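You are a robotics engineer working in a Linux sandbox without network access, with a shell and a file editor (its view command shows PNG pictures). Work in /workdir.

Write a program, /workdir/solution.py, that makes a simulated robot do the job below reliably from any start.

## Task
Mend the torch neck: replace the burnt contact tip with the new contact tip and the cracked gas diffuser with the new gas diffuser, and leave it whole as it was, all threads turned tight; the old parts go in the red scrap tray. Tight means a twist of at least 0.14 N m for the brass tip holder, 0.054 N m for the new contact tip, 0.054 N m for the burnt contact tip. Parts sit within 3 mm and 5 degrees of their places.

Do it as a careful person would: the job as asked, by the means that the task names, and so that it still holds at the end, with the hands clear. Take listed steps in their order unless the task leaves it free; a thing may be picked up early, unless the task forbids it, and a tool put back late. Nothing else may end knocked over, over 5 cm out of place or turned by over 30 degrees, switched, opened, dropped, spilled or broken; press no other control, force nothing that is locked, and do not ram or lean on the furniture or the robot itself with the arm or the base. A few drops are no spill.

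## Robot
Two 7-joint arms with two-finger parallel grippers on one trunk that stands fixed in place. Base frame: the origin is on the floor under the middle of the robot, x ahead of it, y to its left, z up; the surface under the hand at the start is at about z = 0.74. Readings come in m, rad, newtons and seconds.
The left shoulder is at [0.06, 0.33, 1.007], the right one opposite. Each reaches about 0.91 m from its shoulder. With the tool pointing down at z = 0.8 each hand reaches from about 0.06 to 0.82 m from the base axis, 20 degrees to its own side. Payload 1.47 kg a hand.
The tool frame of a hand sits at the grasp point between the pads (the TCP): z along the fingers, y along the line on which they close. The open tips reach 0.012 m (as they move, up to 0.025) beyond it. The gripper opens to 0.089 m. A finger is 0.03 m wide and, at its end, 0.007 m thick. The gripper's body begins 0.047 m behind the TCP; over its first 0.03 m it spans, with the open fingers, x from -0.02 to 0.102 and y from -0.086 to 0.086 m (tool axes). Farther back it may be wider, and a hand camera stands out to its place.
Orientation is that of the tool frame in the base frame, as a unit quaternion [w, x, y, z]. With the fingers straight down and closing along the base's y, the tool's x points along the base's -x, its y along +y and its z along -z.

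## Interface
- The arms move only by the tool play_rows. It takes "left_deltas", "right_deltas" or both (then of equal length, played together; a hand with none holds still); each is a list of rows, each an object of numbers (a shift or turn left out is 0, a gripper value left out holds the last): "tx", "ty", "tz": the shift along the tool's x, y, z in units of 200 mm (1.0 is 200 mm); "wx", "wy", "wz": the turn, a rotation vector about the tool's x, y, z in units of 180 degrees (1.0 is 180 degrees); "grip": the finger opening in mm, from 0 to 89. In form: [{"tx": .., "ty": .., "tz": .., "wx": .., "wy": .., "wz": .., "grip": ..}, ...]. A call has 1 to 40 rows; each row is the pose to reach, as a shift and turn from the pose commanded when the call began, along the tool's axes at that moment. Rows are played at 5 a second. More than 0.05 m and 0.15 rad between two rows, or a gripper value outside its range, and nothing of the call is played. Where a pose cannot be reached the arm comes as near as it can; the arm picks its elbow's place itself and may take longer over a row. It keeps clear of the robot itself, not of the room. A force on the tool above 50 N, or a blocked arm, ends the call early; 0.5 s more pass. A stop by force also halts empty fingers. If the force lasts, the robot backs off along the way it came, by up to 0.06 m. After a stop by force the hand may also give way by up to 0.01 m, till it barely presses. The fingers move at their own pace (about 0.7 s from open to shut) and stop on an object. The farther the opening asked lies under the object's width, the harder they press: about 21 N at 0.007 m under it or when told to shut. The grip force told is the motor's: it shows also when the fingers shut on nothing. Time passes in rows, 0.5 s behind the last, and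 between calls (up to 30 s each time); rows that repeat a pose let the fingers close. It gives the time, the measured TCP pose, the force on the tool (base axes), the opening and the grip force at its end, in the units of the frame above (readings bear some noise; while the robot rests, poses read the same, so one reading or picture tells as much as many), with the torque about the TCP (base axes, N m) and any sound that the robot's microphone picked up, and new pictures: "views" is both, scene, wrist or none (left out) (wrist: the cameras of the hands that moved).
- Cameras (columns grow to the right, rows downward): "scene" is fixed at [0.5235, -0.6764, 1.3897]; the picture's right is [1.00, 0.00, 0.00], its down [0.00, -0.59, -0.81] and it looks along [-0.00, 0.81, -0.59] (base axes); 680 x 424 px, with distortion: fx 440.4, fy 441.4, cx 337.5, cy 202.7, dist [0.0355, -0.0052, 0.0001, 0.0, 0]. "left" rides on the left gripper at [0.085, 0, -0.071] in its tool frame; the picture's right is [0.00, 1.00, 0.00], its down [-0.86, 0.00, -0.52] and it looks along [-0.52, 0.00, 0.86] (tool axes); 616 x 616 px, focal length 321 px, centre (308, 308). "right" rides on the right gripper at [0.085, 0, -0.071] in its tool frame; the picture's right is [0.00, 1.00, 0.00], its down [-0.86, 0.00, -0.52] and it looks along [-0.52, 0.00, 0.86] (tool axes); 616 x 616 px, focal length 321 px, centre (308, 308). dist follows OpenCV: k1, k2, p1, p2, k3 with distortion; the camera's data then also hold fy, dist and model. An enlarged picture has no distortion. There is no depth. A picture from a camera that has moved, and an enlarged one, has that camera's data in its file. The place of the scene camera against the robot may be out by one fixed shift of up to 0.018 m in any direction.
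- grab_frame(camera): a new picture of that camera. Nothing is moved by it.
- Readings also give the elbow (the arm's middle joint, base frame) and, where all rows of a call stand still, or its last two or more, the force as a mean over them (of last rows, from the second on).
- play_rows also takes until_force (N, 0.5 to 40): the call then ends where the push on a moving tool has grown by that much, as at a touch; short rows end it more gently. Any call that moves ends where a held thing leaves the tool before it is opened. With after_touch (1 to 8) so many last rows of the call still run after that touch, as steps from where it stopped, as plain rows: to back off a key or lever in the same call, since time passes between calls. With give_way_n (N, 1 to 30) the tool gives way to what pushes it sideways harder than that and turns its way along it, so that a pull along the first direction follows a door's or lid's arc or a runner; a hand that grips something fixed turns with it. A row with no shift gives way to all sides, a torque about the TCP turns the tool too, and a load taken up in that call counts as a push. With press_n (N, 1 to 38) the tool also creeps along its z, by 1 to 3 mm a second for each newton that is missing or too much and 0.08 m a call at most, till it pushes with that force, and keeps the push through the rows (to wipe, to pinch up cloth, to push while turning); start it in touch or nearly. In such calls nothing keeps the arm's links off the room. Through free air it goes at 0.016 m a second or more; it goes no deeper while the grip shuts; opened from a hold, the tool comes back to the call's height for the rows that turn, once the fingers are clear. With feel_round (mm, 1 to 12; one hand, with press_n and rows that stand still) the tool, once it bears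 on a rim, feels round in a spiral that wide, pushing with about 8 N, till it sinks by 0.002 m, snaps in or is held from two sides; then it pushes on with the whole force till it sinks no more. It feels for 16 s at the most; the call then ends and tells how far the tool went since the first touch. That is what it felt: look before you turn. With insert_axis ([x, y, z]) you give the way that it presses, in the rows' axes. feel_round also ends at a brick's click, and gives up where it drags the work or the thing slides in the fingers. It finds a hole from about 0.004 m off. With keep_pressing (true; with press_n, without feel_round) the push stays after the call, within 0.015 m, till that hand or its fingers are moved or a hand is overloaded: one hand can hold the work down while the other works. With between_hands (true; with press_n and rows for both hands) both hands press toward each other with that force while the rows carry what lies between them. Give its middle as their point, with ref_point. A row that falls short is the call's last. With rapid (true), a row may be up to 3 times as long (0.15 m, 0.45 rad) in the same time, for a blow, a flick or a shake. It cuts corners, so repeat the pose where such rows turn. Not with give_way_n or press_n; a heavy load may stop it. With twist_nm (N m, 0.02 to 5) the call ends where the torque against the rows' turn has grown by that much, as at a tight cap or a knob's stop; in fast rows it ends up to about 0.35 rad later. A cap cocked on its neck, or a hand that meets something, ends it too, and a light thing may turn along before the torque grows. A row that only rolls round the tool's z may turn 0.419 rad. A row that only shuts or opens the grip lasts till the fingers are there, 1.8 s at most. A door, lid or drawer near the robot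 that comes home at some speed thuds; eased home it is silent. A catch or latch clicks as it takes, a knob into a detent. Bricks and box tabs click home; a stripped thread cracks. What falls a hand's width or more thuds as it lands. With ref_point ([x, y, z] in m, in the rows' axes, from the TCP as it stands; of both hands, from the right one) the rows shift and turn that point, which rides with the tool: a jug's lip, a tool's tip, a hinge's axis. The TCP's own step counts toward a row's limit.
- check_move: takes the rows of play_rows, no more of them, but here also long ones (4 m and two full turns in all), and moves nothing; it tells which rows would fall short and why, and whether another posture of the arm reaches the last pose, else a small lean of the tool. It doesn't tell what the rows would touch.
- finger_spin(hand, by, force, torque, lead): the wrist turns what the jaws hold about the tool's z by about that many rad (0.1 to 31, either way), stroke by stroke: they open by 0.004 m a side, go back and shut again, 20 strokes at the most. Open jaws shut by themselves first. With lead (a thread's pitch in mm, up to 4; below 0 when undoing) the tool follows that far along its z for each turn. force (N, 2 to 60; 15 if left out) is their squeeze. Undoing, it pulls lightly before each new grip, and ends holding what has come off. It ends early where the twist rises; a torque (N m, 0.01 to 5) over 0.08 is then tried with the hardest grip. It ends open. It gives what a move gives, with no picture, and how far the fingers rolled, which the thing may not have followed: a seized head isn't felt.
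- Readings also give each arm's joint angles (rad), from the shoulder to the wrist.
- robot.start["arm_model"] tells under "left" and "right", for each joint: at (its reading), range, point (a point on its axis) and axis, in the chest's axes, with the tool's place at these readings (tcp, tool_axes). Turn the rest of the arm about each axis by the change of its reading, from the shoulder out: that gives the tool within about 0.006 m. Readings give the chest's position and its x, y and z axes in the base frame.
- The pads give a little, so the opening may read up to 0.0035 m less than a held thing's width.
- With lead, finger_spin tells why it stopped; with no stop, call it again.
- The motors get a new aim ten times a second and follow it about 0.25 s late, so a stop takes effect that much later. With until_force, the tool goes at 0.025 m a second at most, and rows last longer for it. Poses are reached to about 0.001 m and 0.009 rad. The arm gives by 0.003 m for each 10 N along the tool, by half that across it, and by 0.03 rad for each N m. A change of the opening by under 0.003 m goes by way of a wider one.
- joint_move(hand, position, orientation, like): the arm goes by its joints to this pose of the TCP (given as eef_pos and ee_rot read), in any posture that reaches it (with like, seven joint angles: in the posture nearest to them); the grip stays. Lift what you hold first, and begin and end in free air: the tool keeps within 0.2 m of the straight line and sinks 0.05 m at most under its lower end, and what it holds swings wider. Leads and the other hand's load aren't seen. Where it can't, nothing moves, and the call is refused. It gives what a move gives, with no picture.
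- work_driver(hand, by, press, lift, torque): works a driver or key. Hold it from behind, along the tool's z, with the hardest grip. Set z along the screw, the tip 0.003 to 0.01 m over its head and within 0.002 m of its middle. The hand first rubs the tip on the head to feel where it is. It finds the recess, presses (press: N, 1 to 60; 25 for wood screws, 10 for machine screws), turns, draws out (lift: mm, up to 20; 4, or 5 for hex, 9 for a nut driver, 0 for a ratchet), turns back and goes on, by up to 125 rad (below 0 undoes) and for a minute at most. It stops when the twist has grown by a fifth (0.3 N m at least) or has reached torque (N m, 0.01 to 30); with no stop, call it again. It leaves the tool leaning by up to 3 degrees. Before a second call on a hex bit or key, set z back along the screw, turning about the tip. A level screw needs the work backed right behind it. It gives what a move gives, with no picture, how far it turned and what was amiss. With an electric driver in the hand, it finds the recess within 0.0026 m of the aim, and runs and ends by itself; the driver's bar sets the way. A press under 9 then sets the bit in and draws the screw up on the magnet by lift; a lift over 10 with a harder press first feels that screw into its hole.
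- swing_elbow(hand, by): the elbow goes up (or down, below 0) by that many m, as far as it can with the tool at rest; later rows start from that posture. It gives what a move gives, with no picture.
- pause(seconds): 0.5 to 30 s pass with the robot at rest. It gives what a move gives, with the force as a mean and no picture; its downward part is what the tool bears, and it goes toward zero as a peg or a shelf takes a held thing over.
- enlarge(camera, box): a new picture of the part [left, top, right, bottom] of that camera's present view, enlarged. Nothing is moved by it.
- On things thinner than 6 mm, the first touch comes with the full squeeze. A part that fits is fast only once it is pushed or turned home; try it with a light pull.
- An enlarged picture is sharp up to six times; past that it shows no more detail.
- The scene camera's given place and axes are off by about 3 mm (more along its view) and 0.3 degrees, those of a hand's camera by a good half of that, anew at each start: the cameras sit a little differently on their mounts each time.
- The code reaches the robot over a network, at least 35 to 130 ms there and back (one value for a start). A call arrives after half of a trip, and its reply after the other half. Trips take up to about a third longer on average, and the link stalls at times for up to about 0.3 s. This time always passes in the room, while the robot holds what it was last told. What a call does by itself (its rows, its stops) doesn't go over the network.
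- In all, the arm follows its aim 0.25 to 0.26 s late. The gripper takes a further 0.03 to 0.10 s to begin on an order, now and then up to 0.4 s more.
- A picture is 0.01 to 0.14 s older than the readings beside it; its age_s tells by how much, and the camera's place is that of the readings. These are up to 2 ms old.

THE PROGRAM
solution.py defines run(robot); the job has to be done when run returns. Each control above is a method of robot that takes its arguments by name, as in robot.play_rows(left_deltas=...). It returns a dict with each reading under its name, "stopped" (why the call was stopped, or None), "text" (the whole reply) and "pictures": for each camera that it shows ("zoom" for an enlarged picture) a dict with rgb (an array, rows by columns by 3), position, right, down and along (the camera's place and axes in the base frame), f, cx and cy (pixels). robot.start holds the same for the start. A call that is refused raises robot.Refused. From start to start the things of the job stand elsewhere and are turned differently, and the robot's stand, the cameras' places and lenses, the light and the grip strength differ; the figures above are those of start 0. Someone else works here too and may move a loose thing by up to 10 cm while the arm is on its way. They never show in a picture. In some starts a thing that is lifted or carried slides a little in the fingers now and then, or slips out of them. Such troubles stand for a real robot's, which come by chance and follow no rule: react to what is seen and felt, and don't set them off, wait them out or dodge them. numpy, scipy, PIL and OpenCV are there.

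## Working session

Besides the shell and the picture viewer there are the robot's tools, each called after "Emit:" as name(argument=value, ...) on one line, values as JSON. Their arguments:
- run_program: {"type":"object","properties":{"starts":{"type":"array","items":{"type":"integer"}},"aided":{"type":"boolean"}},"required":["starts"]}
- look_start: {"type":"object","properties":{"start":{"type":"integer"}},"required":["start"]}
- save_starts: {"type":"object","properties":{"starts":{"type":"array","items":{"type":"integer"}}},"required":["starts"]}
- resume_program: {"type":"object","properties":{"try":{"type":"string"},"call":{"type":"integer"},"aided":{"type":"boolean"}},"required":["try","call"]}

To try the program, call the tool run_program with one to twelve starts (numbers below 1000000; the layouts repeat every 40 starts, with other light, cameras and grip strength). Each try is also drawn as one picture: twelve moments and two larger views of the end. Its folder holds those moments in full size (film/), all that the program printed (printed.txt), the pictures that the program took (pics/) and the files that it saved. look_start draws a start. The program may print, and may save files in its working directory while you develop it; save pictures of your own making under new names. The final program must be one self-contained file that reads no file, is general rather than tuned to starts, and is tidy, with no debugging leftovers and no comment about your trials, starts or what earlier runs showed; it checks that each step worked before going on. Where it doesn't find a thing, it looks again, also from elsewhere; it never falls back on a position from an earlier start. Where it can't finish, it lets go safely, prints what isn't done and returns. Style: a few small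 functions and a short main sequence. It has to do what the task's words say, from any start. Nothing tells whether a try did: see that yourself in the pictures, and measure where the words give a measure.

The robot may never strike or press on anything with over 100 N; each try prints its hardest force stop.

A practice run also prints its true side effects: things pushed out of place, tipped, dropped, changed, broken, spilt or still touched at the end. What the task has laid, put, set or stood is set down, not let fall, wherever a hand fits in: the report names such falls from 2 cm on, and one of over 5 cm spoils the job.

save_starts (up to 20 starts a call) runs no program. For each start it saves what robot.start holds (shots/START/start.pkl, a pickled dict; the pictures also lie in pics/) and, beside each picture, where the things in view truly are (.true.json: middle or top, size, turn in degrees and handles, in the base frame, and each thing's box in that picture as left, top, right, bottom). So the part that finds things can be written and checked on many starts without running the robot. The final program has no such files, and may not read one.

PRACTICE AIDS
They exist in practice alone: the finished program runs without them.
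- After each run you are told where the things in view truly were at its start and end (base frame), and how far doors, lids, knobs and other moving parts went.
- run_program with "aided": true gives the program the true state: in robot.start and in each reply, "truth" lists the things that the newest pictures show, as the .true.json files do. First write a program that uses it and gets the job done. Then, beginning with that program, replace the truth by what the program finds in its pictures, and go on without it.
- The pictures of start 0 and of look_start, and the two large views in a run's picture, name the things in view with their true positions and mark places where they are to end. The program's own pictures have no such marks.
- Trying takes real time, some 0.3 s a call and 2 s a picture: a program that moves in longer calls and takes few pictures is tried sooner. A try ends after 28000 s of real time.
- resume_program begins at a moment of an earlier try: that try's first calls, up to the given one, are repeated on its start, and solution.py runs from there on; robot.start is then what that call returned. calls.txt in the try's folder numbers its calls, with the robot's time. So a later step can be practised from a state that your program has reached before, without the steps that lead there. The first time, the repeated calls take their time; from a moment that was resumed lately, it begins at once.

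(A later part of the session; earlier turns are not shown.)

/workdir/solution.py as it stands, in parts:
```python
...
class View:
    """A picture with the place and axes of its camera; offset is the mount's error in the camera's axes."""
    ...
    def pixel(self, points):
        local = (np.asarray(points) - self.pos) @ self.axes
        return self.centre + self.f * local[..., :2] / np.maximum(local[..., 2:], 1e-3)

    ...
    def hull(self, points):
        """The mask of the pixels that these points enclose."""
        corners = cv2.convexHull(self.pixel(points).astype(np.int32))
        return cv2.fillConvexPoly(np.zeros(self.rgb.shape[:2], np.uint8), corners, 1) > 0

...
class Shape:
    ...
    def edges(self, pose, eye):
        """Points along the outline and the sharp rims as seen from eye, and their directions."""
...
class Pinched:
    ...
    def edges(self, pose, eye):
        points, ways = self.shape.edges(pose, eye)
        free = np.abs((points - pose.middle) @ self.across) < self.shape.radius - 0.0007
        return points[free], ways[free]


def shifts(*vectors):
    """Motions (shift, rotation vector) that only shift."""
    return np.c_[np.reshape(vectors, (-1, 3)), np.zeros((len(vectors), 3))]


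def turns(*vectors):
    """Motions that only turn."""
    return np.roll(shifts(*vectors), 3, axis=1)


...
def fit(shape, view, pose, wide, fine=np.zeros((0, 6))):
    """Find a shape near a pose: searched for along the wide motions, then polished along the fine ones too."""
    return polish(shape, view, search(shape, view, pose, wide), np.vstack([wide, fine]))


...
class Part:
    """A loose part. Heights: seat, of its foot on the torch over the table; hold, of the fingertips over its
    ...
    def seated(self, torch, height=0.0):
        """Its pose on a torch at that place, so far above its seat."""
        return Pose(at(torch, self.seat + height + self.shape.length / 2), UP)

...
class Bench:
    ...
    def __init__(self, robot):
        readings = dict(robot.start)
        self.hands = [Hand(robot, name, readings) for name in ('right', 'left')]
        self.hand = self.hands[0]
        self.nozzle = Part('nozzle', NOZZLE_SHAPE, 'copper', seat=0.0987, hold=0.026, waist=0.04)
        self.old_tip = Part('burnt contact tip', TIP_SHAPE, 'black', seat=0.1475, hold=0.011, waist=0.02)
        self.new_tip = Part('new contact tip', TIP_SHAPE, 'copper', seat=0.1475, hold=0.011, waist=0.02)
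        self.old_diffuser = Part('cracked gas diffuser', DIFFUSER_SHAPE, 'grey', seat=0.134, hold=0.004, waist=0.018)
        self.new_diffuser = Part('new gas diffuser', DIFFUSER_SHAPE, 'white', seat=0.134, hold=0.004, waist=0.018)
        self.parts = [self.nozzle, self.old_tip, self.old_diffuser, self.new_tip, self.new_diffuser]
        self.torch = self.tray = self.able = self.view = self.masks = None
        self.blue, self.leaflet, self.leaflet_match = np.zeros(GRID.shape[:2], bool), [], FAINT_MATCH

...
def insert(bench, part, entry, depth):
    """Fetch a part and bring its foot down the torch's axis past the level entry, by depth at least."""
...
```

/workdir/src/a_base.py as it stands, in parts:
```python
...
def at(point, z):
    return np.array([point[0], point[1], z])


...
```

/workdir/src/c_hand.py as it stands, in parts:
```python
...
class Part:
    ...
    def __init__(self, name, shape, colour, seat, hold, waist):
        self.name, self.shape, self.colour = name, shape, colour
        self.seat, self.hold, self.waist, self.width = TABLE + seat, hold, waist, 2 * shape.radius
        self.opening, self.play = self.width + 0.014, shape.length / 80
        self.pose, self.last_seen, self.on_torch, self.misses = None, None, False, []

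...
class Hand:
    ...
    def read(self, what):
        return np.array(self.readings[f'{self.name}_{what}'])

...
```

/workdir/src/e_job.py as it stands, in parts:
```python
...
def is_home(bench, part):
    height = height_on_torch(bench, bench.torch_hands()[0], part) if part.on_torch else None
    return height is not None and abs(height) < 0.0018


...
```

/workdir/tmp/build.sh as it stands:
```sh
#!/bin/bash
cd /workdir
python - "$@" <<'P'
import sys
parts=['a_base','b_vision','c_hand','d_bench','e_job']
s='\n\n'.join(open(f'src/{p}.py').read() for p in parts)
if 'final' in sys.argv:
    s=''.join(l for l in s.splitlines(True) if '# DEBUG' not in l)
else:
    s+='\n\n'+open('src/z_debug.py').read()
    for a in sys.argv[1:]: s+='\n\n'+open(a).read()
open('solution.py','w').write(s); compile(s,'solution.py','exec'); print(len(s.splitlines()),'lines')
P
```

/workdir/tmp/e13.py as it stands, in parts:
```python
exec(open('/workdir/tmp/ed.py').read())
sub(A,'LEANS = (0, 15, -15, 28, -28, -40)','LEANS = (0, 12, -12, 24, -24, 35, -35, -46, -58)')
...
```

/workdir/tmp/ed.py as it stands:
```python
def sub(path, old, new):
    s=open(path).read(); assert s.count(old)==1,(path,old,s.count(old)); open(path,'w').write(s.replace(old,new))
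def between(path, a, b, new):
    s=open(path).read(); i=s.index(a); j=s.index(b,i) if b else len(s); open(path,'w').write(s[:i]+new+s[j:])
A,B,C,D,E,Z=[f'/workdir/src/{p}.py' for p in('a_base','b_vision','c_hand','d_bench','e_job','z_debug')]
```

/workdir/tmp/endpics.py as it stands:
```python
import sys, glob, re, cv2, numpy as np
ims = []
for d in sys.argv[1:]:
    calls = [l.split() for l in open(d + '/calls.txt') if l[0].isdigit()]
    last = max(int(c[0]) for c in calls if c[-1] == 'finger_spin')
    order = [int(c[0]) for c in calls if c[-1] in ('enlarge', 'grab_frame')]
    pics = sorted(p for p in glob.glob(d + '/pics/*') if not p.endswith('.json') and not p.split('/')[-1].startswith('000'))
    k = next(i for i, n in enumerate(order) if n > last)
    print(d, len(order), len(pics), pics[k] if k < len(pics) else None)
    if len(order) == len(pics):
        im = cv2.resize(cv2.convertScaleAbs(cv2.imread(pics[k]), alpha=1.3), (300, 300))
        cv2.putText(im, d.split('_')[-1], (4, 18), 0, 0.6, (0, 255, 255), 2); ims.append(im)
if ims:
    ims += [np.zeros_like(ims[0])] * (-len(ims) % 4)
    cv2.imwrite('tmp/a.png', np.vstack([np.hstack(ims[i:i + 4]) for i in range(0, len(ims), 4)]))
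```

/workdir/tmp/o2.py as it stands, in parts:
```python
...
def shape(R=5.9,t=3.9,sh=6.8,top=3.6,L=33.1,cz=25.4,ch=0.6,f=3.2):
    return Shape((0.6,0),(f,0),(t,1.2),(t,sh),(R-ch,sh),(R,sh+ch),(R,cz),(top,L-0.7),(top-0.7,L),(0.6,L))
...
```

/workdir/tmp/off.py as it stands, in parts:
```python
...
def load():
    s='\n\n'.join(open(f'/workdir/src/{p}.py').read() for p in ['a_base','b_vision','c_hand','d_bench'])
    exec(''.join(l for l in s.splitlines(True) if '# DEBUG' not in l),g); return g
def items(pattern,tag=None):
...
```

```bash
cd /workdir; python tmp/endpics.py runs/040_start170 runs/040_start171 runs/040_start173 runs/039_start165 runs/041_start179 runs/041_start181 runs/041_start187 runs/041_start185; ls runs/041_start181/pics | grep png | tr '\n' ' '
```

```text
runs/040_start170 54 54 runs/040_start170/pics/251_zoom.png
runs/040_start171 54 54 runs/040_start171/pics/268_zoom.png
runs/040_start173 61 61 runs/040_start173/pics/282_zoom.png
runs/039_start165 54 54 runs/039_start165/pics/255_zoom.png
runs/041_start179 64 64 runs/041_start179/pics/308_zoom.png
runs/041_start181 101 101 runs/041_start181/pics/353_zoom.png
runs/041_start187 59 59 runs/041_start187/pics/260_zoom.png
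runs/041_start185 73 73 runs/041_start185/pics/345_zoom.png
000_left.png 000_right.png 000_scene.png 006_right.png 007_zoom.png 008_right.png 009_right.png 010_zoom.png 011_right.png 012_zoom.png 013_zoom.png 019_zoom.png 023_zoom.png 027_zoom.png 035_zoom.png 039_zoom.png 043_zoom.png 044_zoom.png 068_zoom.png 071_zoom.png 072_left.png 084_left.png 085_zoom.png 091_zoom.png 092_right.png 093_zoom.png 094_zoom.png 095_zoom.png 100_right.png 101_zoom.png 105_right.png 106_zoom.png 107_zoom.png 108_zoom.png 112_right.png 113_zoom.png 114_zoom.png 115_zoom.png 119_right.png 120_zoom.png 121_zoom.png 122_zoom.png 123_zoom.png 128_left.png 129_zoom.png 130_zoom.png 131_zoom.png 133_zoom.png 137_left.png 138_zoom.png 140_zoom.png 141_zoom.png 142_zoom.png 145_left.png 146_zoom.png 147_zoom.png 148_zoom.png 149_zoom.png 153_left.png 154_zoom.png 155_zoom.png 156_zoom.png 157_zoom.png 165_zoom.png 180_zoom.png 184_zoom.png 185_right.png 195_right.png 196_zoom.png 197_right.png 217_zoom.png 242_zoom.png 245_zoom.png 246_right.png 256_right.png 257_zoom.png 258_right.png 259_right.png 260_zoom.png 261_right.png 264_right.png 265_zoom.png 268_zoom.png 277_right.png 278_zoom.png 280_zoom.png 283_right.png 284_zoom.png 288_zoom.png 296_zoom.png 299_zoom.png 314_zoom.png 318_right.png 319_zoom.png 323_zoom.png 331_zoom.png 334_zoom.png 353_zoom.png 357_right.png 358_zoom.png 362_zoom.png 370_zoom.png 373_zoom.png 397_zoom.png 
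```

View /workdir/tmp/a.png

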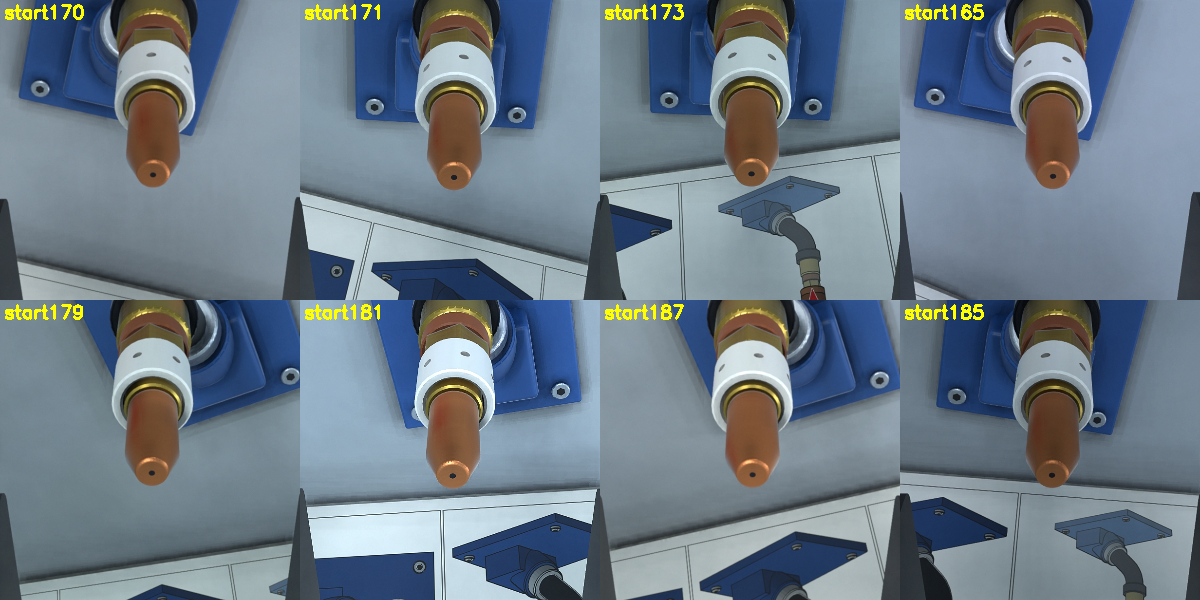

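View /workdir/runs/041_start181/film.png

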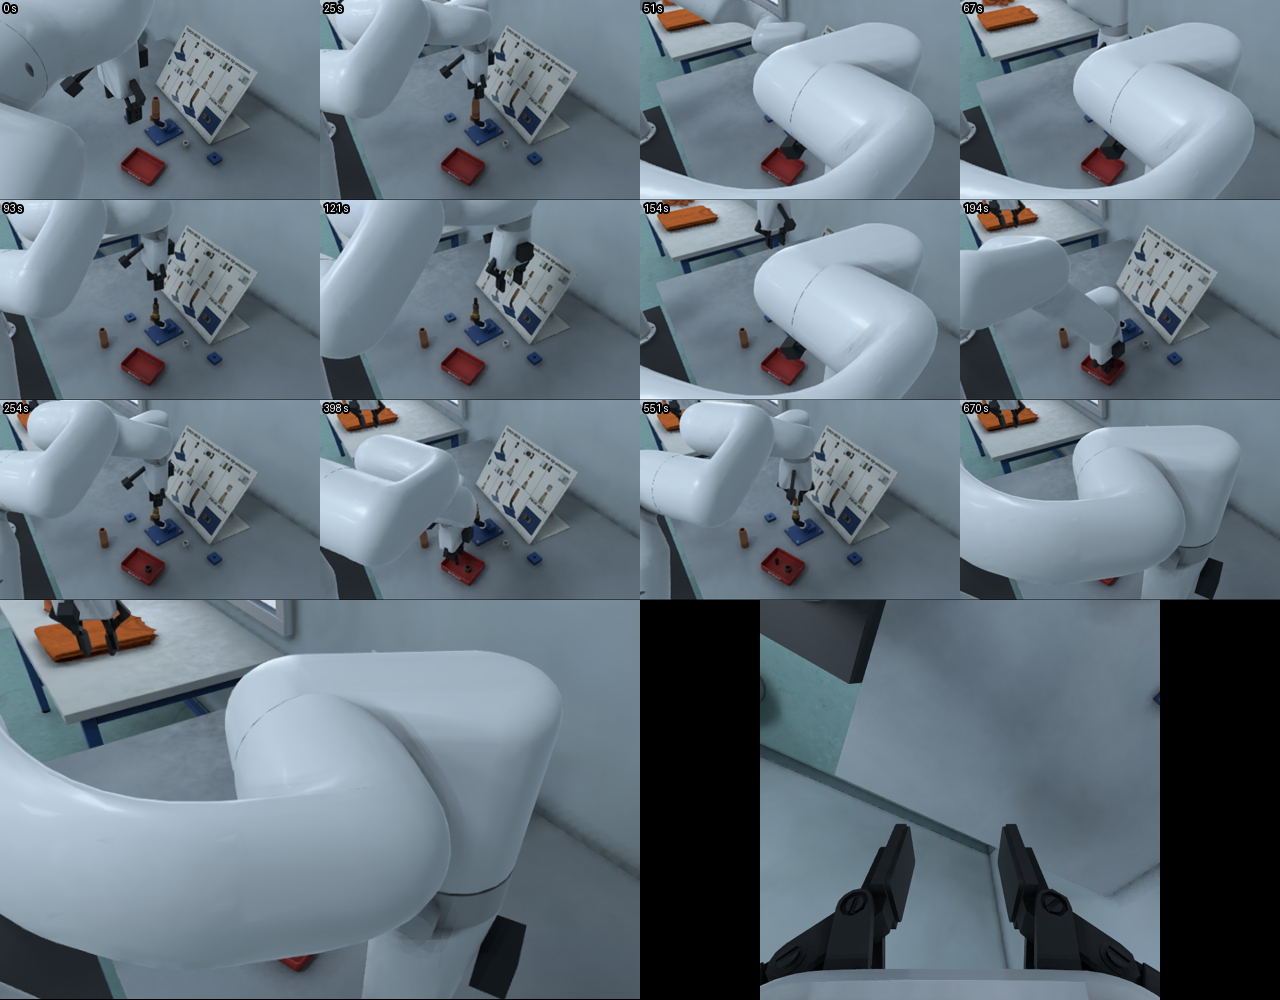

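```bash
cd /workdir; cat > tmp/o13.py <<'P'
import sys, json, cv2, numpy as np
sys.path.insert(0, '/workdir')
import importlib.util
spec = importlib.util.spec_from_file_location('S', '/workdir/solution.py'); S = importlib.util.module_from_spec(spec); spec.loader.exec_module(S)
def pic(path):
    j = json.load(open(path + '.json')); j = {k: (np.array(v) if isinstance(v, list) else v) for k, v in j.items()}
    j['rgb'] = cv2.imread(path + '.png')[:, :, ::-1].copy(); return j
d = 'runs/041_start181/pics/'
print(json.load(open(d + '091_zoom.json')).keys())
part = S.Part('cracked gas diffuser', S.DIFFUSER_SHAPE, 'grey', seat=0.134, hold=0.004, waist=0.018)
ims = []
for h in 'left', 'right':
    print(h, np.median(pic(d + '000_' + h)['rgb'][100:S.FINGER_ROW].reshape(-1, 3), axis=0))
grey = np.median(pic(d + '000_right')['rgb'][100:S.FINGER_ROW].reshape(-1, 3), axis=0)
for n in '091_zoom', '165_zoom':
    view = S.View(pic(d + n)); torch = np.array([0.545, 0, 0])
    span = 0.12 * part.shape.length + 0.006
    motions = np.vstack([S.shifts(*np.diag([0.003, 0.003, span])), S.turns(*np.eye(3)[:2] * 25 * part.play)])
    pose, support = S.fit(part.shape, view, part.seated(torch, 0.8 * span), motions)
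    inside = view.hull(part.shape.edges(pose, view.pos)[0])
    print(n, pose, support, np.percentile(view.rgb[inside] / grey, 65, axis=0), np.percentile(view.rgb[inside] / grey, 50, axis=0))
    im = view.rgb[:, :, ::-1].copy()
    for p in view.pixel(part.shape.edges(pose, view.pos)[0]): cv2.circle(im, (int(p[0]), int(p[1])), 1, (0, 255, 0), -1)
    ims.append(cv2.resize(im, (400, 400)))
for n in '265_zoom', '268_zoom', '278_zoom', '280_zoom':
    ims.append(cv2.resize(cv2.imread(d + n + '.png'), (400, 400)))
cv2.imwrite('tmp/a.png', np.vstack([np.hstack(ims[:3]), np.hstack(ims[3:])]))
P
python tmp/o13.py; sed -n '/^26[0-9]\|^27[0-9]\|^23[0-9]\|^24[0-9]/p' runs/041_start181/calls.txt | tr '\n' ';'
```

```text
dict_keys(['position', 'right', 'down', 'along', 'f', 'cx', 'cy', 'age_s'])
left [124. 137. 145.]
right [114. 133. 150.]
091_zoom Pose(middle=array([ 0.54433675, -0.00122447,  0.88376567]), axis=array([-5.25265014e-05,  2.10667847e-04,  9.99999976e-01])) 0.5114218592643738 [0.49122807 0.42857143 0.39333333] [0.42982456 0.37593985 0.34      ]
165_zoom Pose(middle=array([ 0.54402942, -0.00132931,  0.88371351]), axis=array([-2.21779164e-04, -3.30362615e-04,  9.99999921e-01])) 0.5152528882026672 [0.46491228 0.40601504 0.37333333] [0.40350877 0.36090226 0.32      ]
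230 405.2 s grab_frame;231 405.4 s enlarge;232 407.9 s play_rows;233 409.0 s pause;234 409.0 s enlarge;235 410.0 s play_rows;236 411.3 s play_rows;237 412.1 s play_rows;238 413.3 s play_rows;239 414.4 s play_rows;240 417.0 s play_rows;241 417.8 s play_rows;242 418.8 s pause;243 418.9 s grab_frame;244 419.1 s enlarge;245 419.4 s enlarge;246 420.7 s play_rows;247 421.8 s pause;248 421.9 s grab_frame;249 422.1 s enlarge;260 435.5 s pause;261 435.5 s enlarge;262 438.0 s play_rows;263 439.1 s pause;264 439.1 s enlarge;265 442.9 s play_rows;266 443.9 s pause;267 444.7 s play_rows;268 445.8 s pause;269 446.5 s play_rows;270 447.6 s pause;271 448.4 s play_rows;272 449.4 s pause;273 453.6 s play_rows;274 454.5 s play_rows;275 456.1 s play_rows;276 456.9 s play_rows;277 458.0 s pause;278 458.1 s enlarge;279 459.2 s play_rows;
```

View /workdir/tmp/a.png

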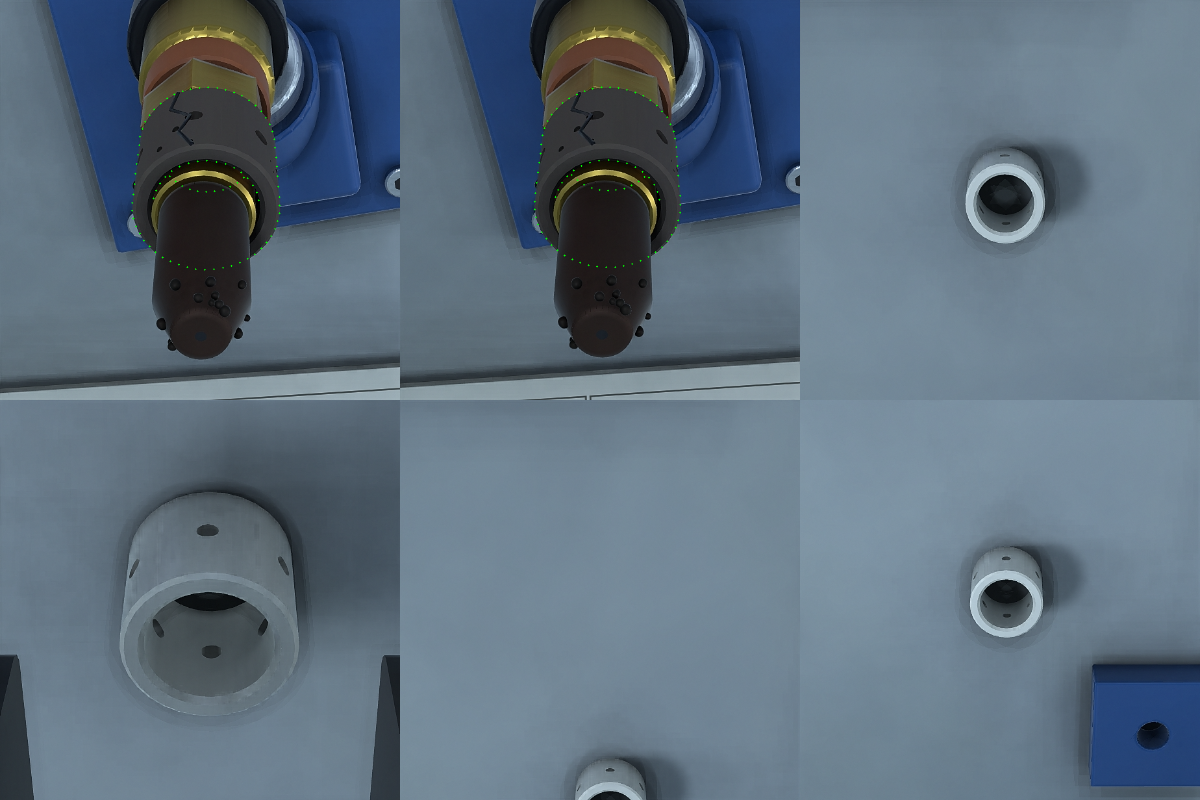

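```bash
cd /workdir; cat > tmp/o14.py <<'P'
exec(open('/workdir/tmp/o13.py').read().split("d = 'runs")[0])
d = 'runs/041_start181/pics/'
noz = S.Part('nozzle', S.NOZZLE_SHAPE, 'copper', seat=0.0987, hold=0.026, waist=0.04)
part = S.Part('cracked gas diffuser', S.DIFFUSER_SHAPE, 'grey', seat=0.134, hold=0.004, waist=0.018)
v = S.View(pic(d + '007_zoom')); pose, s = S.fit(S.NOZZLE_SHAPE, v, noz.seated([0.545, 0]), S.shifts(*np.diag([0.015, 0.015, 0.005])))
torch = S.at(pose.middle, 0); print('first', torch, s)
misses, effects = [], []
for n in '019', '023', '027':
    v = S.View(pic(d + n + '_zoom')); e = noz.seated(torch)
    pose, s = S.fit(S.NOZZLE_SHAPE, v, e, S.shifts(*np.eye(3) * 0.012)); print(n, pose.middle, s)
    misses.extend(pose.middle - e.middle); effects.extend(np.c_[np.eye(3)[:, :2], -v.axes])
err = np.linalg.lstsq(effects, misses, rcond=None)[0]; torch = torch + S.at(err, 0); offset = err[2:]
print(torch, offset, np.abs(effects @ err - misses).max())
for n in '091_zoom', '165_zoom':
    view = S.View(pic(d + n), offset)
    span = 0.12 * part.shape.length + 0.006
    for side in part.play, 0.0005, 0.0008, 0.0012:
        motions = np.vstack([S.shifts(*np.diag([side, side, span])), S.turns(*np.eye(3)[:2] * 25 * part.play)])
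        pose, support = S.fit(part.shape, view, part.seated(torch, 0.8 * span), motions)
        print(n, round(side * 1000, 2), ((pose.middle - part.seated(torch).middle) * 1000).round(2), round(support, 2))
P
python tmp/o14.py; grep -h "on torch" runs/03[0-8]_*/log.txt | awk '{n=""; for(i=1;i<=NF;i++){ if($i=="torch"){n=$(i+1)} if($i ~ /^s=/){print n, substr($i,3,3)}}}' | sort | uniq -c | tr '\n' ';'; grep -l "meta.pkl" tmp/o*.py
```

```text
first [ 0.54373146 -0.00172318  0.        ] 0.7874801754951477
019 [0.54537758 0.00212126 0.88037931] 0.8204875588417053
023 [0.54269887 0.00117781 0.88014802] 0.7365771532058716
027 [ 0.54336741 -0.00184324  0.88045236] 0.748327374458313
[5.44583308e-01 8.01804225e-05 0.00000000e+00] [2.05418681e-03 8.08800310e-05 1.47743809e-03] 0.00017038408502878413
091_zoom 0.23 [0.07 0.23 3.28] 0.24
091_zoom 0.5 [ 0.75  0.61 -0.22] 0.51
091_zoom 0.8 [ 0.92  0.58 -0.55] 0.51
091_zoom 1.2 [ 0.93  0.57 -0.57] 0.51
165_zoom 0.23 [0.29 0.49 0.04] 0.52
165_zoom 0.5 [ 0.53  0.47 -0.41] 0.52
165_zoom 0.8 [ 0.65  0.45 -0.64] 0.52
165_zoom 1.2 [ 0.64  0.45 -0.62] 0.52
      1 burnt 0.1;      3 burnt 0.2;      6 burnt 0.6;     66 burnt 0.7;     14 cracked 0.4;     60 cracked 0.5;      9 new 0.2;     54 new 0.6;     77 new 0.7;      1 nozzle 0.1;      7 nozzle 0.2;      3 nozzle 0.4;      1 nozzle 0.6;    124 nozzle 0.7;tmp/off.py
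```

```bash
cd /workdir; cat tmp/off.py; sed -n 1,25p tmp/o12.py
```

```text
import pickle,glob,json,os,sys,numpy as np,cv2
g={}
def load():
    s='\n\n'.join(open(f'/workdir/src/{p}.py').read() for p in ['a_base','b_vision','c_hand','d_bench'])
    exec(''.join(l for l in s.splitlines(True) if '# DEBUG' not in l),g); return g
def items(pattern,tag=None):
    for d in sorted(glob.glob('/workdir/runs/'+pattern)):
        if not os.path.exists(d+'/meta.pkl'): continue
        files=sorted(glob.glob(d+'/pics/*_zoom.json')); keys=[]
        for f in files:
            j=json.load(open(f)); keys.append([j['f']/100,j['cx']/100,j['cy']/100,*(np.array(j['position'])*100)])
        keys=np.array(keys); used=0
        for m in pickle.load(open(d+'/meta.pkl','rb')):
            c=m['cam']; dist=np.abs(keys-[c['f']/100,c['cx']/100,c['cy']/100,*(np.array(c['position'])*100)]).sum(1)
            ok=[i for i in np.nonzero(dist<0.05)[0] if i>=used]
            if not ok: continue
            used=ok[0]
            if tag and m['tag'] not in tag: continue
            m['file']=files[used][:-5]+'.png'; m['run']=os.path.basename(d); yield m
def view(m):
    return g['View'](dict(m['cam'],rgb=cv2.imread(m['file'])[:,:,::-1].copy()),m['offset'])
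def draw(v,shape,poses,label='',size=420,gain=1.6):
    im=np.clip(v.rgb[:,:,::-1]*gain,0,255).astype(np.uint8).copy()
    for pose,col in zip(poses,[(0,255,0),(0,0,255),(255,255,0)]):
        for p in v.pixel(shape.edges(pose,v.pos)[0]):
            if np.all(np.abs(p)<3000): cv2.circle(im,(int(p[0]*16),int(p[1]*16)),14,col,-1,cv2.LINE_AA,4)
    im=cv2.resize(im,(size,size),interpolation=cv2.INTER_AREA); cv2.putText(im,label,(2,14),0,0.45,(0,255,255),1); return im
def sheet(ims,cols,out):
    ims=ims+[np.zeros_like(ims[0])]*(-len(ims)%cols)
    cv2.imwrite(out,np.vstack([np.hstack(ims[i:i+cols]) for i in range(0,len(ims),cols)]))
exec(open('/workdir/tmp/o10.py').read().split("if __name__")[0].replace("runs/0[12]?_start","runs/034_start"))
b=make(34); b.able=b.hands
b.tray=Pose(np.array([0.48,-0.11,0]),heading(111))
rng=np.random.default_rng(0)
def skewed(part,skews):
    (m,a),sh=part.pose,part.shape
    for k in skews:
        op=part.opening+sh.length*np.sin(np.radians(abs(k)))*0.5
        w=b.plan(b.hands,pinches(m,sh.radius-0.0015,direction(a)+k+np.array([0,180]),LEANS),part,op)
        if w: return w
for part in b.old_tip,b.new_diffuser:
  cases=[Pose(np.array([0.5452,-0.0016,0.746]),unit(np.array([-0.92,0.39,0])))]
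  while len(cases)<150:
    place=b.torch+np.r_[rng.normal(0,0.05,2),0]
    if -0.035<place[0]-b.torch[0] and abs(place[1]-b.torch[1])<0.055 or b.tray_margin(place)>-0.015 or place[0]>b.torch[0]+0.08: continue
    cases.append(b.resting(part,place,heading(rng.uniform(0,360))))
  for noz in [0.436,0.061,0.78],[0.42,0.16,0.78],None:
    b.nozzle.pose=noz and Pose(np.array(noz),UP)
    n=e=s=se=0
    for part.pose in cases:
        if not choose_grasp(b,part,b.hands,False):
            n+=1; E=not b.plan(b.hands,pinches(part.pose.middle,part.shape.radius-0.003,direction(part.pose.axis)+np.array([90,-90]),LEANS),part,part.shape.length+0.014)
            S=not skewed(part,(15,-15,30,-30)); e+=E; s+=S; se+=E and S
    print(part.name,noz,'no side',n,'nor ends',e,'nor skew',s,'neither',se)
  part.pose=None
```

```bash
cd /workdir; cat > tmp/o15.py <<'P'
exec(open('/workdir/tmp/off.py').read()); G = load()
from collections import defaultdict
P = G['Part']
parts = {p.name: p for p in [P('nozzle', G['NOZZLE_SHAPE'], 'copper', seat=0.0987, hold=0.026, waist=0.04),
  P('burnt contact tip', G['TIP_SHAPE'], 'black', seat=0.1475, hold=0.011, waist=0.02), P('new contact tip', G['TIP_SHAPE'], 'copper', seat=0.1475, hold=0.011, waist=0.02),
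  P('cracked gas diffuser', G['DIFFUSER_SHAPE'], 'grey', seat=0.134, hold=0.004, waist=0.018), P('new gas diffuser', G['DIFFUSER_SHAPE'], 'white', seat=0.134, hold=0.004, waist=0.018)]}
rng = np.random.default_rng(0); res = defaultdict(list)
for m in items('03[0-8]_*', ['on torch']):
    part = parts[m['part']]
    if part.name == 'nozzle': continue
    there = m['support'] > 0.3
    v = view(m); mid = m['pose'][0]
    torch = np.array([mid[0], mid[1], 0]); span = 0.12 * part.shape.length + 0.006
    for k in range(2 if there else 8):
        t = torch + 0.0009 * G['heading'](rng.uniform(0, 360))
        for side in part.play, 0.0006, 0.001:
            motions = np.vstack([G['shifts'](*np.diag([side, side, span])), G['turns'](*np.eye(3)[:2] * 25 * part.play)])
            pose, s = G['fit'](part.shape, v, part.seated(t, 0.8 * span), motions)
            res[part.name, there, round(side * 1000, 2)].append((s, (pose.middle[2] - part.seated(t).middle[2]) * 1000, G['has_colour'](part, v, pose, m['grey'])))
for k in sorted(res):
    a = np.array(res[k], float)
    print(k, len(a), 'support', np.percentile(a[:, 0], [0, 5, 50, 100]).round(2), 'height', np.percentile(a[:, 1], [0, 5, 50, 95, 100]).round(1), 'said there', int(((a[:, 0] > 0.3) & (a[:, 2] > 0)).sum()))
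P
time python tmp/o15.py
```

```text
('burnt contact tip', False, np.float64(0.41)) 32 support [0.17 0.17 0.19 0.23] height [-3.1 -2.8 -1.   1.2  2.7] said there 0
('burnt contact tip', False, 0.6) 32 support [0.17 0.18 0.2  0.23] height [-2.6 -2.5 -0.4  0.7  1. ] said there 0
('burnt contact tip', False, 1.0) 32 support [0.19 0.19 0.2  0.23] height [-2.4 -2.2 -0.3  1.2  2.1] said there 0
('burnt contact tip', True, np.float64(0.41)) 144 support [0.58 0.63 0.72 0.78] height [-2.3 -1.8 -0.5  3.6  4.8] said there 144
('burnt contact tip', True, 0.6) 144 support [0.61 0.64 0.72 0.78] height [-2.3 -1.7 -0.7  3.6  4.4] said there 144
('burnt contact tip', True, 1.0) 144 support [0.64 0.68 0.72 0.78] height [-2.2 -1.8 -1.2  3.4  3.9] said there 144
('cracked gas diffuser', True, np.float64(0.23)) 148 support [0.17 0.19 0.44 0.55] height [-1.9 -1.4  0.7  5.1  6.7] said there 98
('cracked gas diffuser', True, 0.6) 148 support [0.46 0.47 0.5  0.55] height [-1.1 -0.9 -0.4 -0.   0.2] said there 148
('cracked gas diffuser', True, 1.0) 148 support [0.46 0.46 0.51 0.55] height [-1.  -0.9 -0.5 -0.2  0. ] said there 148
('new contact tip', False, np.float64(0.41)) 24 support [0.19 0.19 0.22 0.24] height [-3.3 -3.1 -1.7  1.7  1.9] said there 0
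('new contact tip', False, 0.6) 24 support [0.19 0.2  0.23 0.24] height [-3.3 -3.  -2.1  0.6  0.9] said there 0
('new contact tip', False, 1.0) 24 support [0.2  0.2  0.24 0.24] height [-3.5 -3.1 -1.6  1.1  1.1] said there 0
('new contact tip', True, np.float64(0.41)) 132 support [0.41 0.72 0.76 0.79] height [-3.9 -1.9 -1.   0.5  5. ] said there 132
('new contact tip', True, 0.6) 132 support [0.71 0.73 0.76 0.79] height [-2.1 -1.9 -1.2 -0.2  4.5] said there 132
('new contact tip', True, 1.0) 132 support [0.72 0.73 0.76 0.79] height [-2.1 -1.8 -1.4 -1.   3.9] said there 132
('new gas diffuser', False, np.float64(0.23)) 48 support [0.18 0.21 0.24 0.29] height [-2.9  1.1  3.4  5.6  6. ] said there 0
('new gas diffuser', False, 0.6) 48 support [0.2  0.22 0.26 0.3 ] height [-2.6 -0.2  2.8  4.9  6. ] said there 0
('new gas diffuser', False, 1.0) 48 support [0.24 0.24 0.27 0.3 ] height [-2.7 -1.6  1.2  4.1  4.6] said there 0
('new gas diffuser', True, np.float64(0.23)) 130 support [0.32 0.37 0.68 0.71] height [-1.3 -1.  -0.1  1.   1.7] said there 130
('new gas diffuser', True, 0.6) 130 support [0.65 0.66 0.68 0.72] height [-0.6 -0.4 -0.   0.3  0.5] said there 130
('new gas diffuser', True, 1.0) 130 support [0.64 0.65 0.68 0.72] height [-0.5 -0.4 -0.   0.3  0.5] said there 130
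real	1m14.240s
user	2m0.770s
sys	0m2.466s
```

```bash
cd /workdir; for p in "new contact tip" "new gas diffuser" "burnt contact tip" "nozzle"; do echo $p; grep -h "height $p .* True" runs/03[0-8]_*/log.txt | awk '{print $(NF-1)}' | sort -n | tr '\n' ' '; echo; done
```

```text
new contact tip
-1.0 -1.0 -1.0 -0.9 -0.8 -0.8 -0.8 -0.8 -0.8 -0.8 -0.8 -0.8 -0.8 -0.8 -0.8 -0.8 -0.7 -0.7 -0.7 -0.7 -0.7 -0.7 -0.7 -0.7 -0.7 -0.7 -0.6 -0.6 -0.6 -0.6 -0.6 -0.6 -0.6 -0.6 -0.6 -0.6 -0.6 -0.5 -0.5 -0.5 -0.5 -0.5 -0.5 -0.5 -0.5 -0.5 -0.4 -0.4 -0.4 -0.4 -0.4 -0.4 -0.4 -0.4 -0.3 -0.3 -0.3 -0.3 -0.3 -0.2 -0.2 -0.1 -0.1 -0.1 4.4 4.4 
new gas diffuser
-0.7 -0.5 -0.5 -0.4 -0.4 -0.4 -0.3 -0.3 -0.2 -0.2 -0.2 -0.2 -0.2 -0.1 -0.1 -0.1 -0.1 -0.1 -0.1 -0.1 -0.1 -0.1 -0.1 -0.0 -0.0 -0.0 -0.0 -0.0 -0.0 -0.0 -0.0 -0.0 0.0 0.0 0.0 0.0 0.0 0.1 0.1 0.1 0.1 0.1 0.1 0.1 0.1 0.1 0.1 0.1 0.1 0.1 0.1 0.2 0.2 0.2 0.2 0.3 0.3 0.3 0.3 0.3 0.4 0.4 0.4 0.6 0.6 
burnt contact tip
-1.2 -0.9 -0.8 -0.8 -0.8 -0.8 -0.8 -0.8 -0.8 -0.7 -0.7 -0.7 -0.7 -0.7 -0.6 -0.6 -0.6 -0.6 -0.6 -0.6 -0.6 -0.6 -0.6 -0.6 -0.5 -0.5 -0.5 -0.5 -0.5 -0.5 -0.5 -0.5 -0.5 -0.5 -0.4 -0.4 -0.4 -0.4 -0.4 -0.4 -0.4 -0.4 -0.4 -0.3 -0.3 -0.3 -0.3 -0.3 -0.3 -0.3 -0.3 -0.3 -0.3 -0.3 -0.3 -0.3 -0.3 -0.3 -0.3 -0.2 -0.2 -0.2 -0.2 -0.1 0.0 0.1 0.1 4.1 4.2 4.6 4.6 4.7 
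nozzle
-0.3 -0.3 -0.3 -0.3 -0.3 -0.3 -0.3 -0.2 -0.2 -0.2 -0.2 -0.2 -0.2 -0.2 -0.2 -0.2 -0.1 -0.1 -0.1 -0.1 -0.1 -0.1 -0.1 -0.1 -0.1 -0.1 -0.1 -0.1 -0.1 -0.1 -0.1 -0.1 -0.1 -0.1 -0.1 -0.1 -0.1 -0.1 -0.1 -0.1 -0.0 -0.0 -0.0 -0.0 -0.0 -0.0 -0.0 -0.0 -0.0 -0.0 0.0 0.0 0.0 0.0 0.0 0.0 0.0 0.0 0.1 0.1 0.1 0.1 0.1 0.1 0.1 0.1 0.1 0.1 0.1 0.1 0.1 0.1 0.1 0.1 0.1 0.1 0.1 0.1 0.2 0.2 0.2 0.2 0.2 0.2 0.2 0.2 0.2 0.2 0.2 0.2 0.2 0.2 0.2 0.3 0.3 0.3 0.3 0.3 0.3 0.3 0.3 0.3 0.3 0.3 0.3 0.3 0.3 0.4 0.4 0.4 0.4 0.5 0.5 0.5 0.5 0.7 0.7 4.2 4.2 12.0 12.8 13.0 13.1 13.3 13.4 13.8 14.0 15.7 
```

```bash
cd /workdir; python - <<'P'
exec(open('/workdir/tmp/ed.py').read())
sub(C, "self.width + 0.014, shape.length / 80", "self.width + 0.014, max(shape.length / 80, 0.0006)")
sub(E, "height is not None and abs(height) < 0.0018", "height is not None and -0.0025 < height < 0.0018")
P
sed -i 's/for side in part.play, 0.0006, 0.001:/for side in part.play,:/; s/t = torch + 0.0009 \*/t = torch + rng.uniform(0.0005, 0.0013) */' tmp/o15.py; python tmp/o15.py
python - <<'P'
import glob,cv2,numpy as np
ims=[]
for d in 'runs/041_start182','runs/041_start188','runs/039_start161':
    calls = [l.split() for l in open(d + '/calls.txt') if l[0].isdigit()]
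    spins=[int(c[0]) for c in calls if c[-1]=='finger_spin']
    off=max(n for n in spins if n<spins[-1]-40)
    order=[int(c[0]) for c in calls if c[-1] in ('enlarge','grab_frame')]
    pics=sorted(p for p in glob.glob(d+'/pics/*.png') if not p.split('/')[-1].startswith('000'))
    k=next(i for i,n in enumerate(order) if n>off)
    for i in range(k,k+5):
        im=cv2.resize(cv2.convertScaleAbs(cv2.imread(pics[i]),alpha=1.4),(260,260)); cv2.putText(im,d[-3:]+' '+pics[i].split('/')[-1],(3,15),0,0.5,(0,255,255),1); ims.append(im)
cv2.imwrite('tmp/a.png',np.vstack([np.hstack(ims[i:i+5]) for i in range(0,15,5)]))
P
```

```text
('burnt contact tip', False, 0.6) 32 support [0.17 0.18 0.2  0.23] height [-2.6 -2.5 -1.4  0.9  1.3] said there 0
('burnt contact tip', True, 0.6) 144 support [0.59 0.64 0.7  0.77] height [-2.2 -1.9 -0.4  3.3  5.2] said there 144
('cracked gas diffuser', True, 0.6) 148 support [0.2  0.48 0.53 0.57] height [-1.  -0.8 -0.3  0.4  3.7] said there 147
('new contact tip', False, 0.6) 24 support [0.2  0.2  0.23 0.25] height [-3.3 -3.  -1.6  0.7  1. ] said there 0
('new contact tip', True, 0.6) 132 support [0.66 0.69 0.76 0.79] height [-2.3 -2.  -1.3  0.6  4.9] said there 132
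('new gas diffuser', False, 0.6) 48 support [0.2  0.21 0.26 0.3 ] height [-2.5 -1.9  3.3  5.4  7.9] said there 0
('new gas diffuser', True, 0.6) 130 support [0.31 0.65 0.7  0.75] height [-1.7 -0.4  0.1  0.8  1. ] said there 130
```

View /workdir/tmp/a.png

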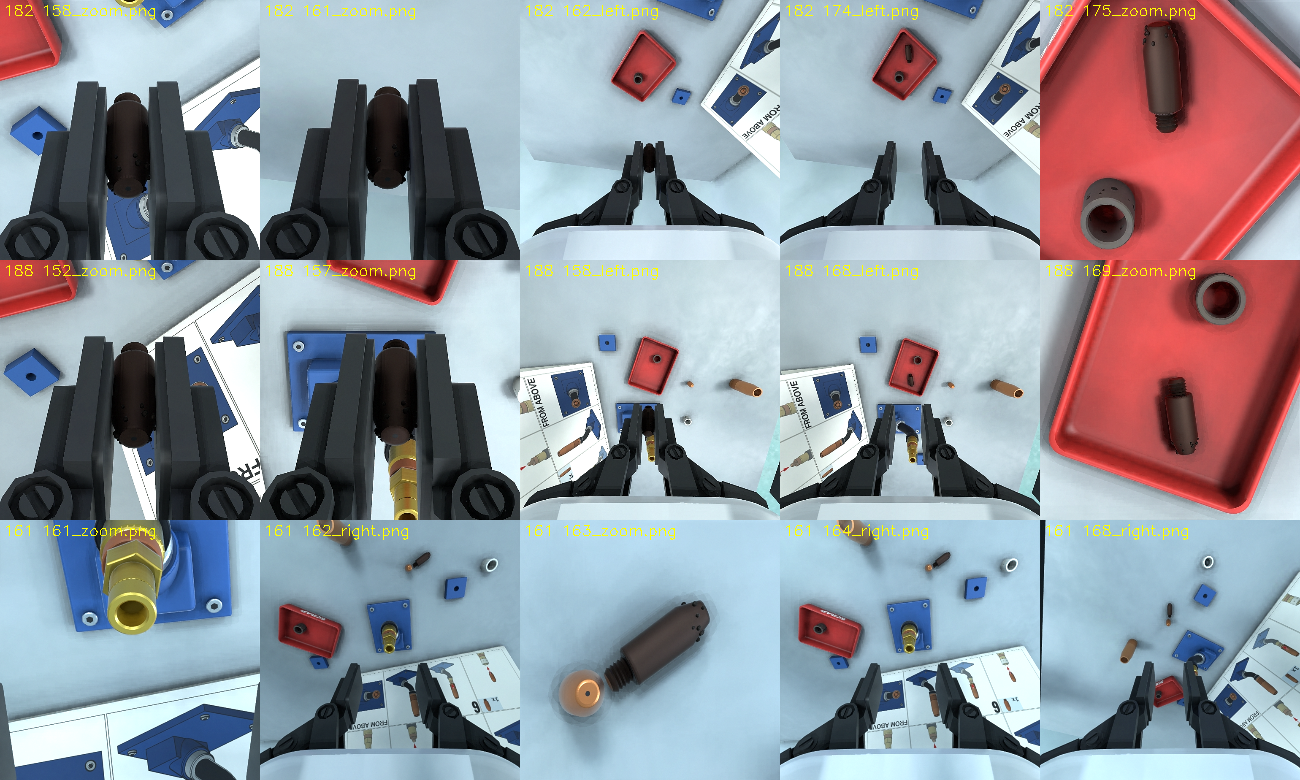

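```bash
cd /workdir; tmp/build.sh final; awk 'length>120' solution.py; mkdir -p bak/v6; cp src/* bak/v6/; cp solution.py bak/v6/final_solution.py
```

```text
1255 lines
```

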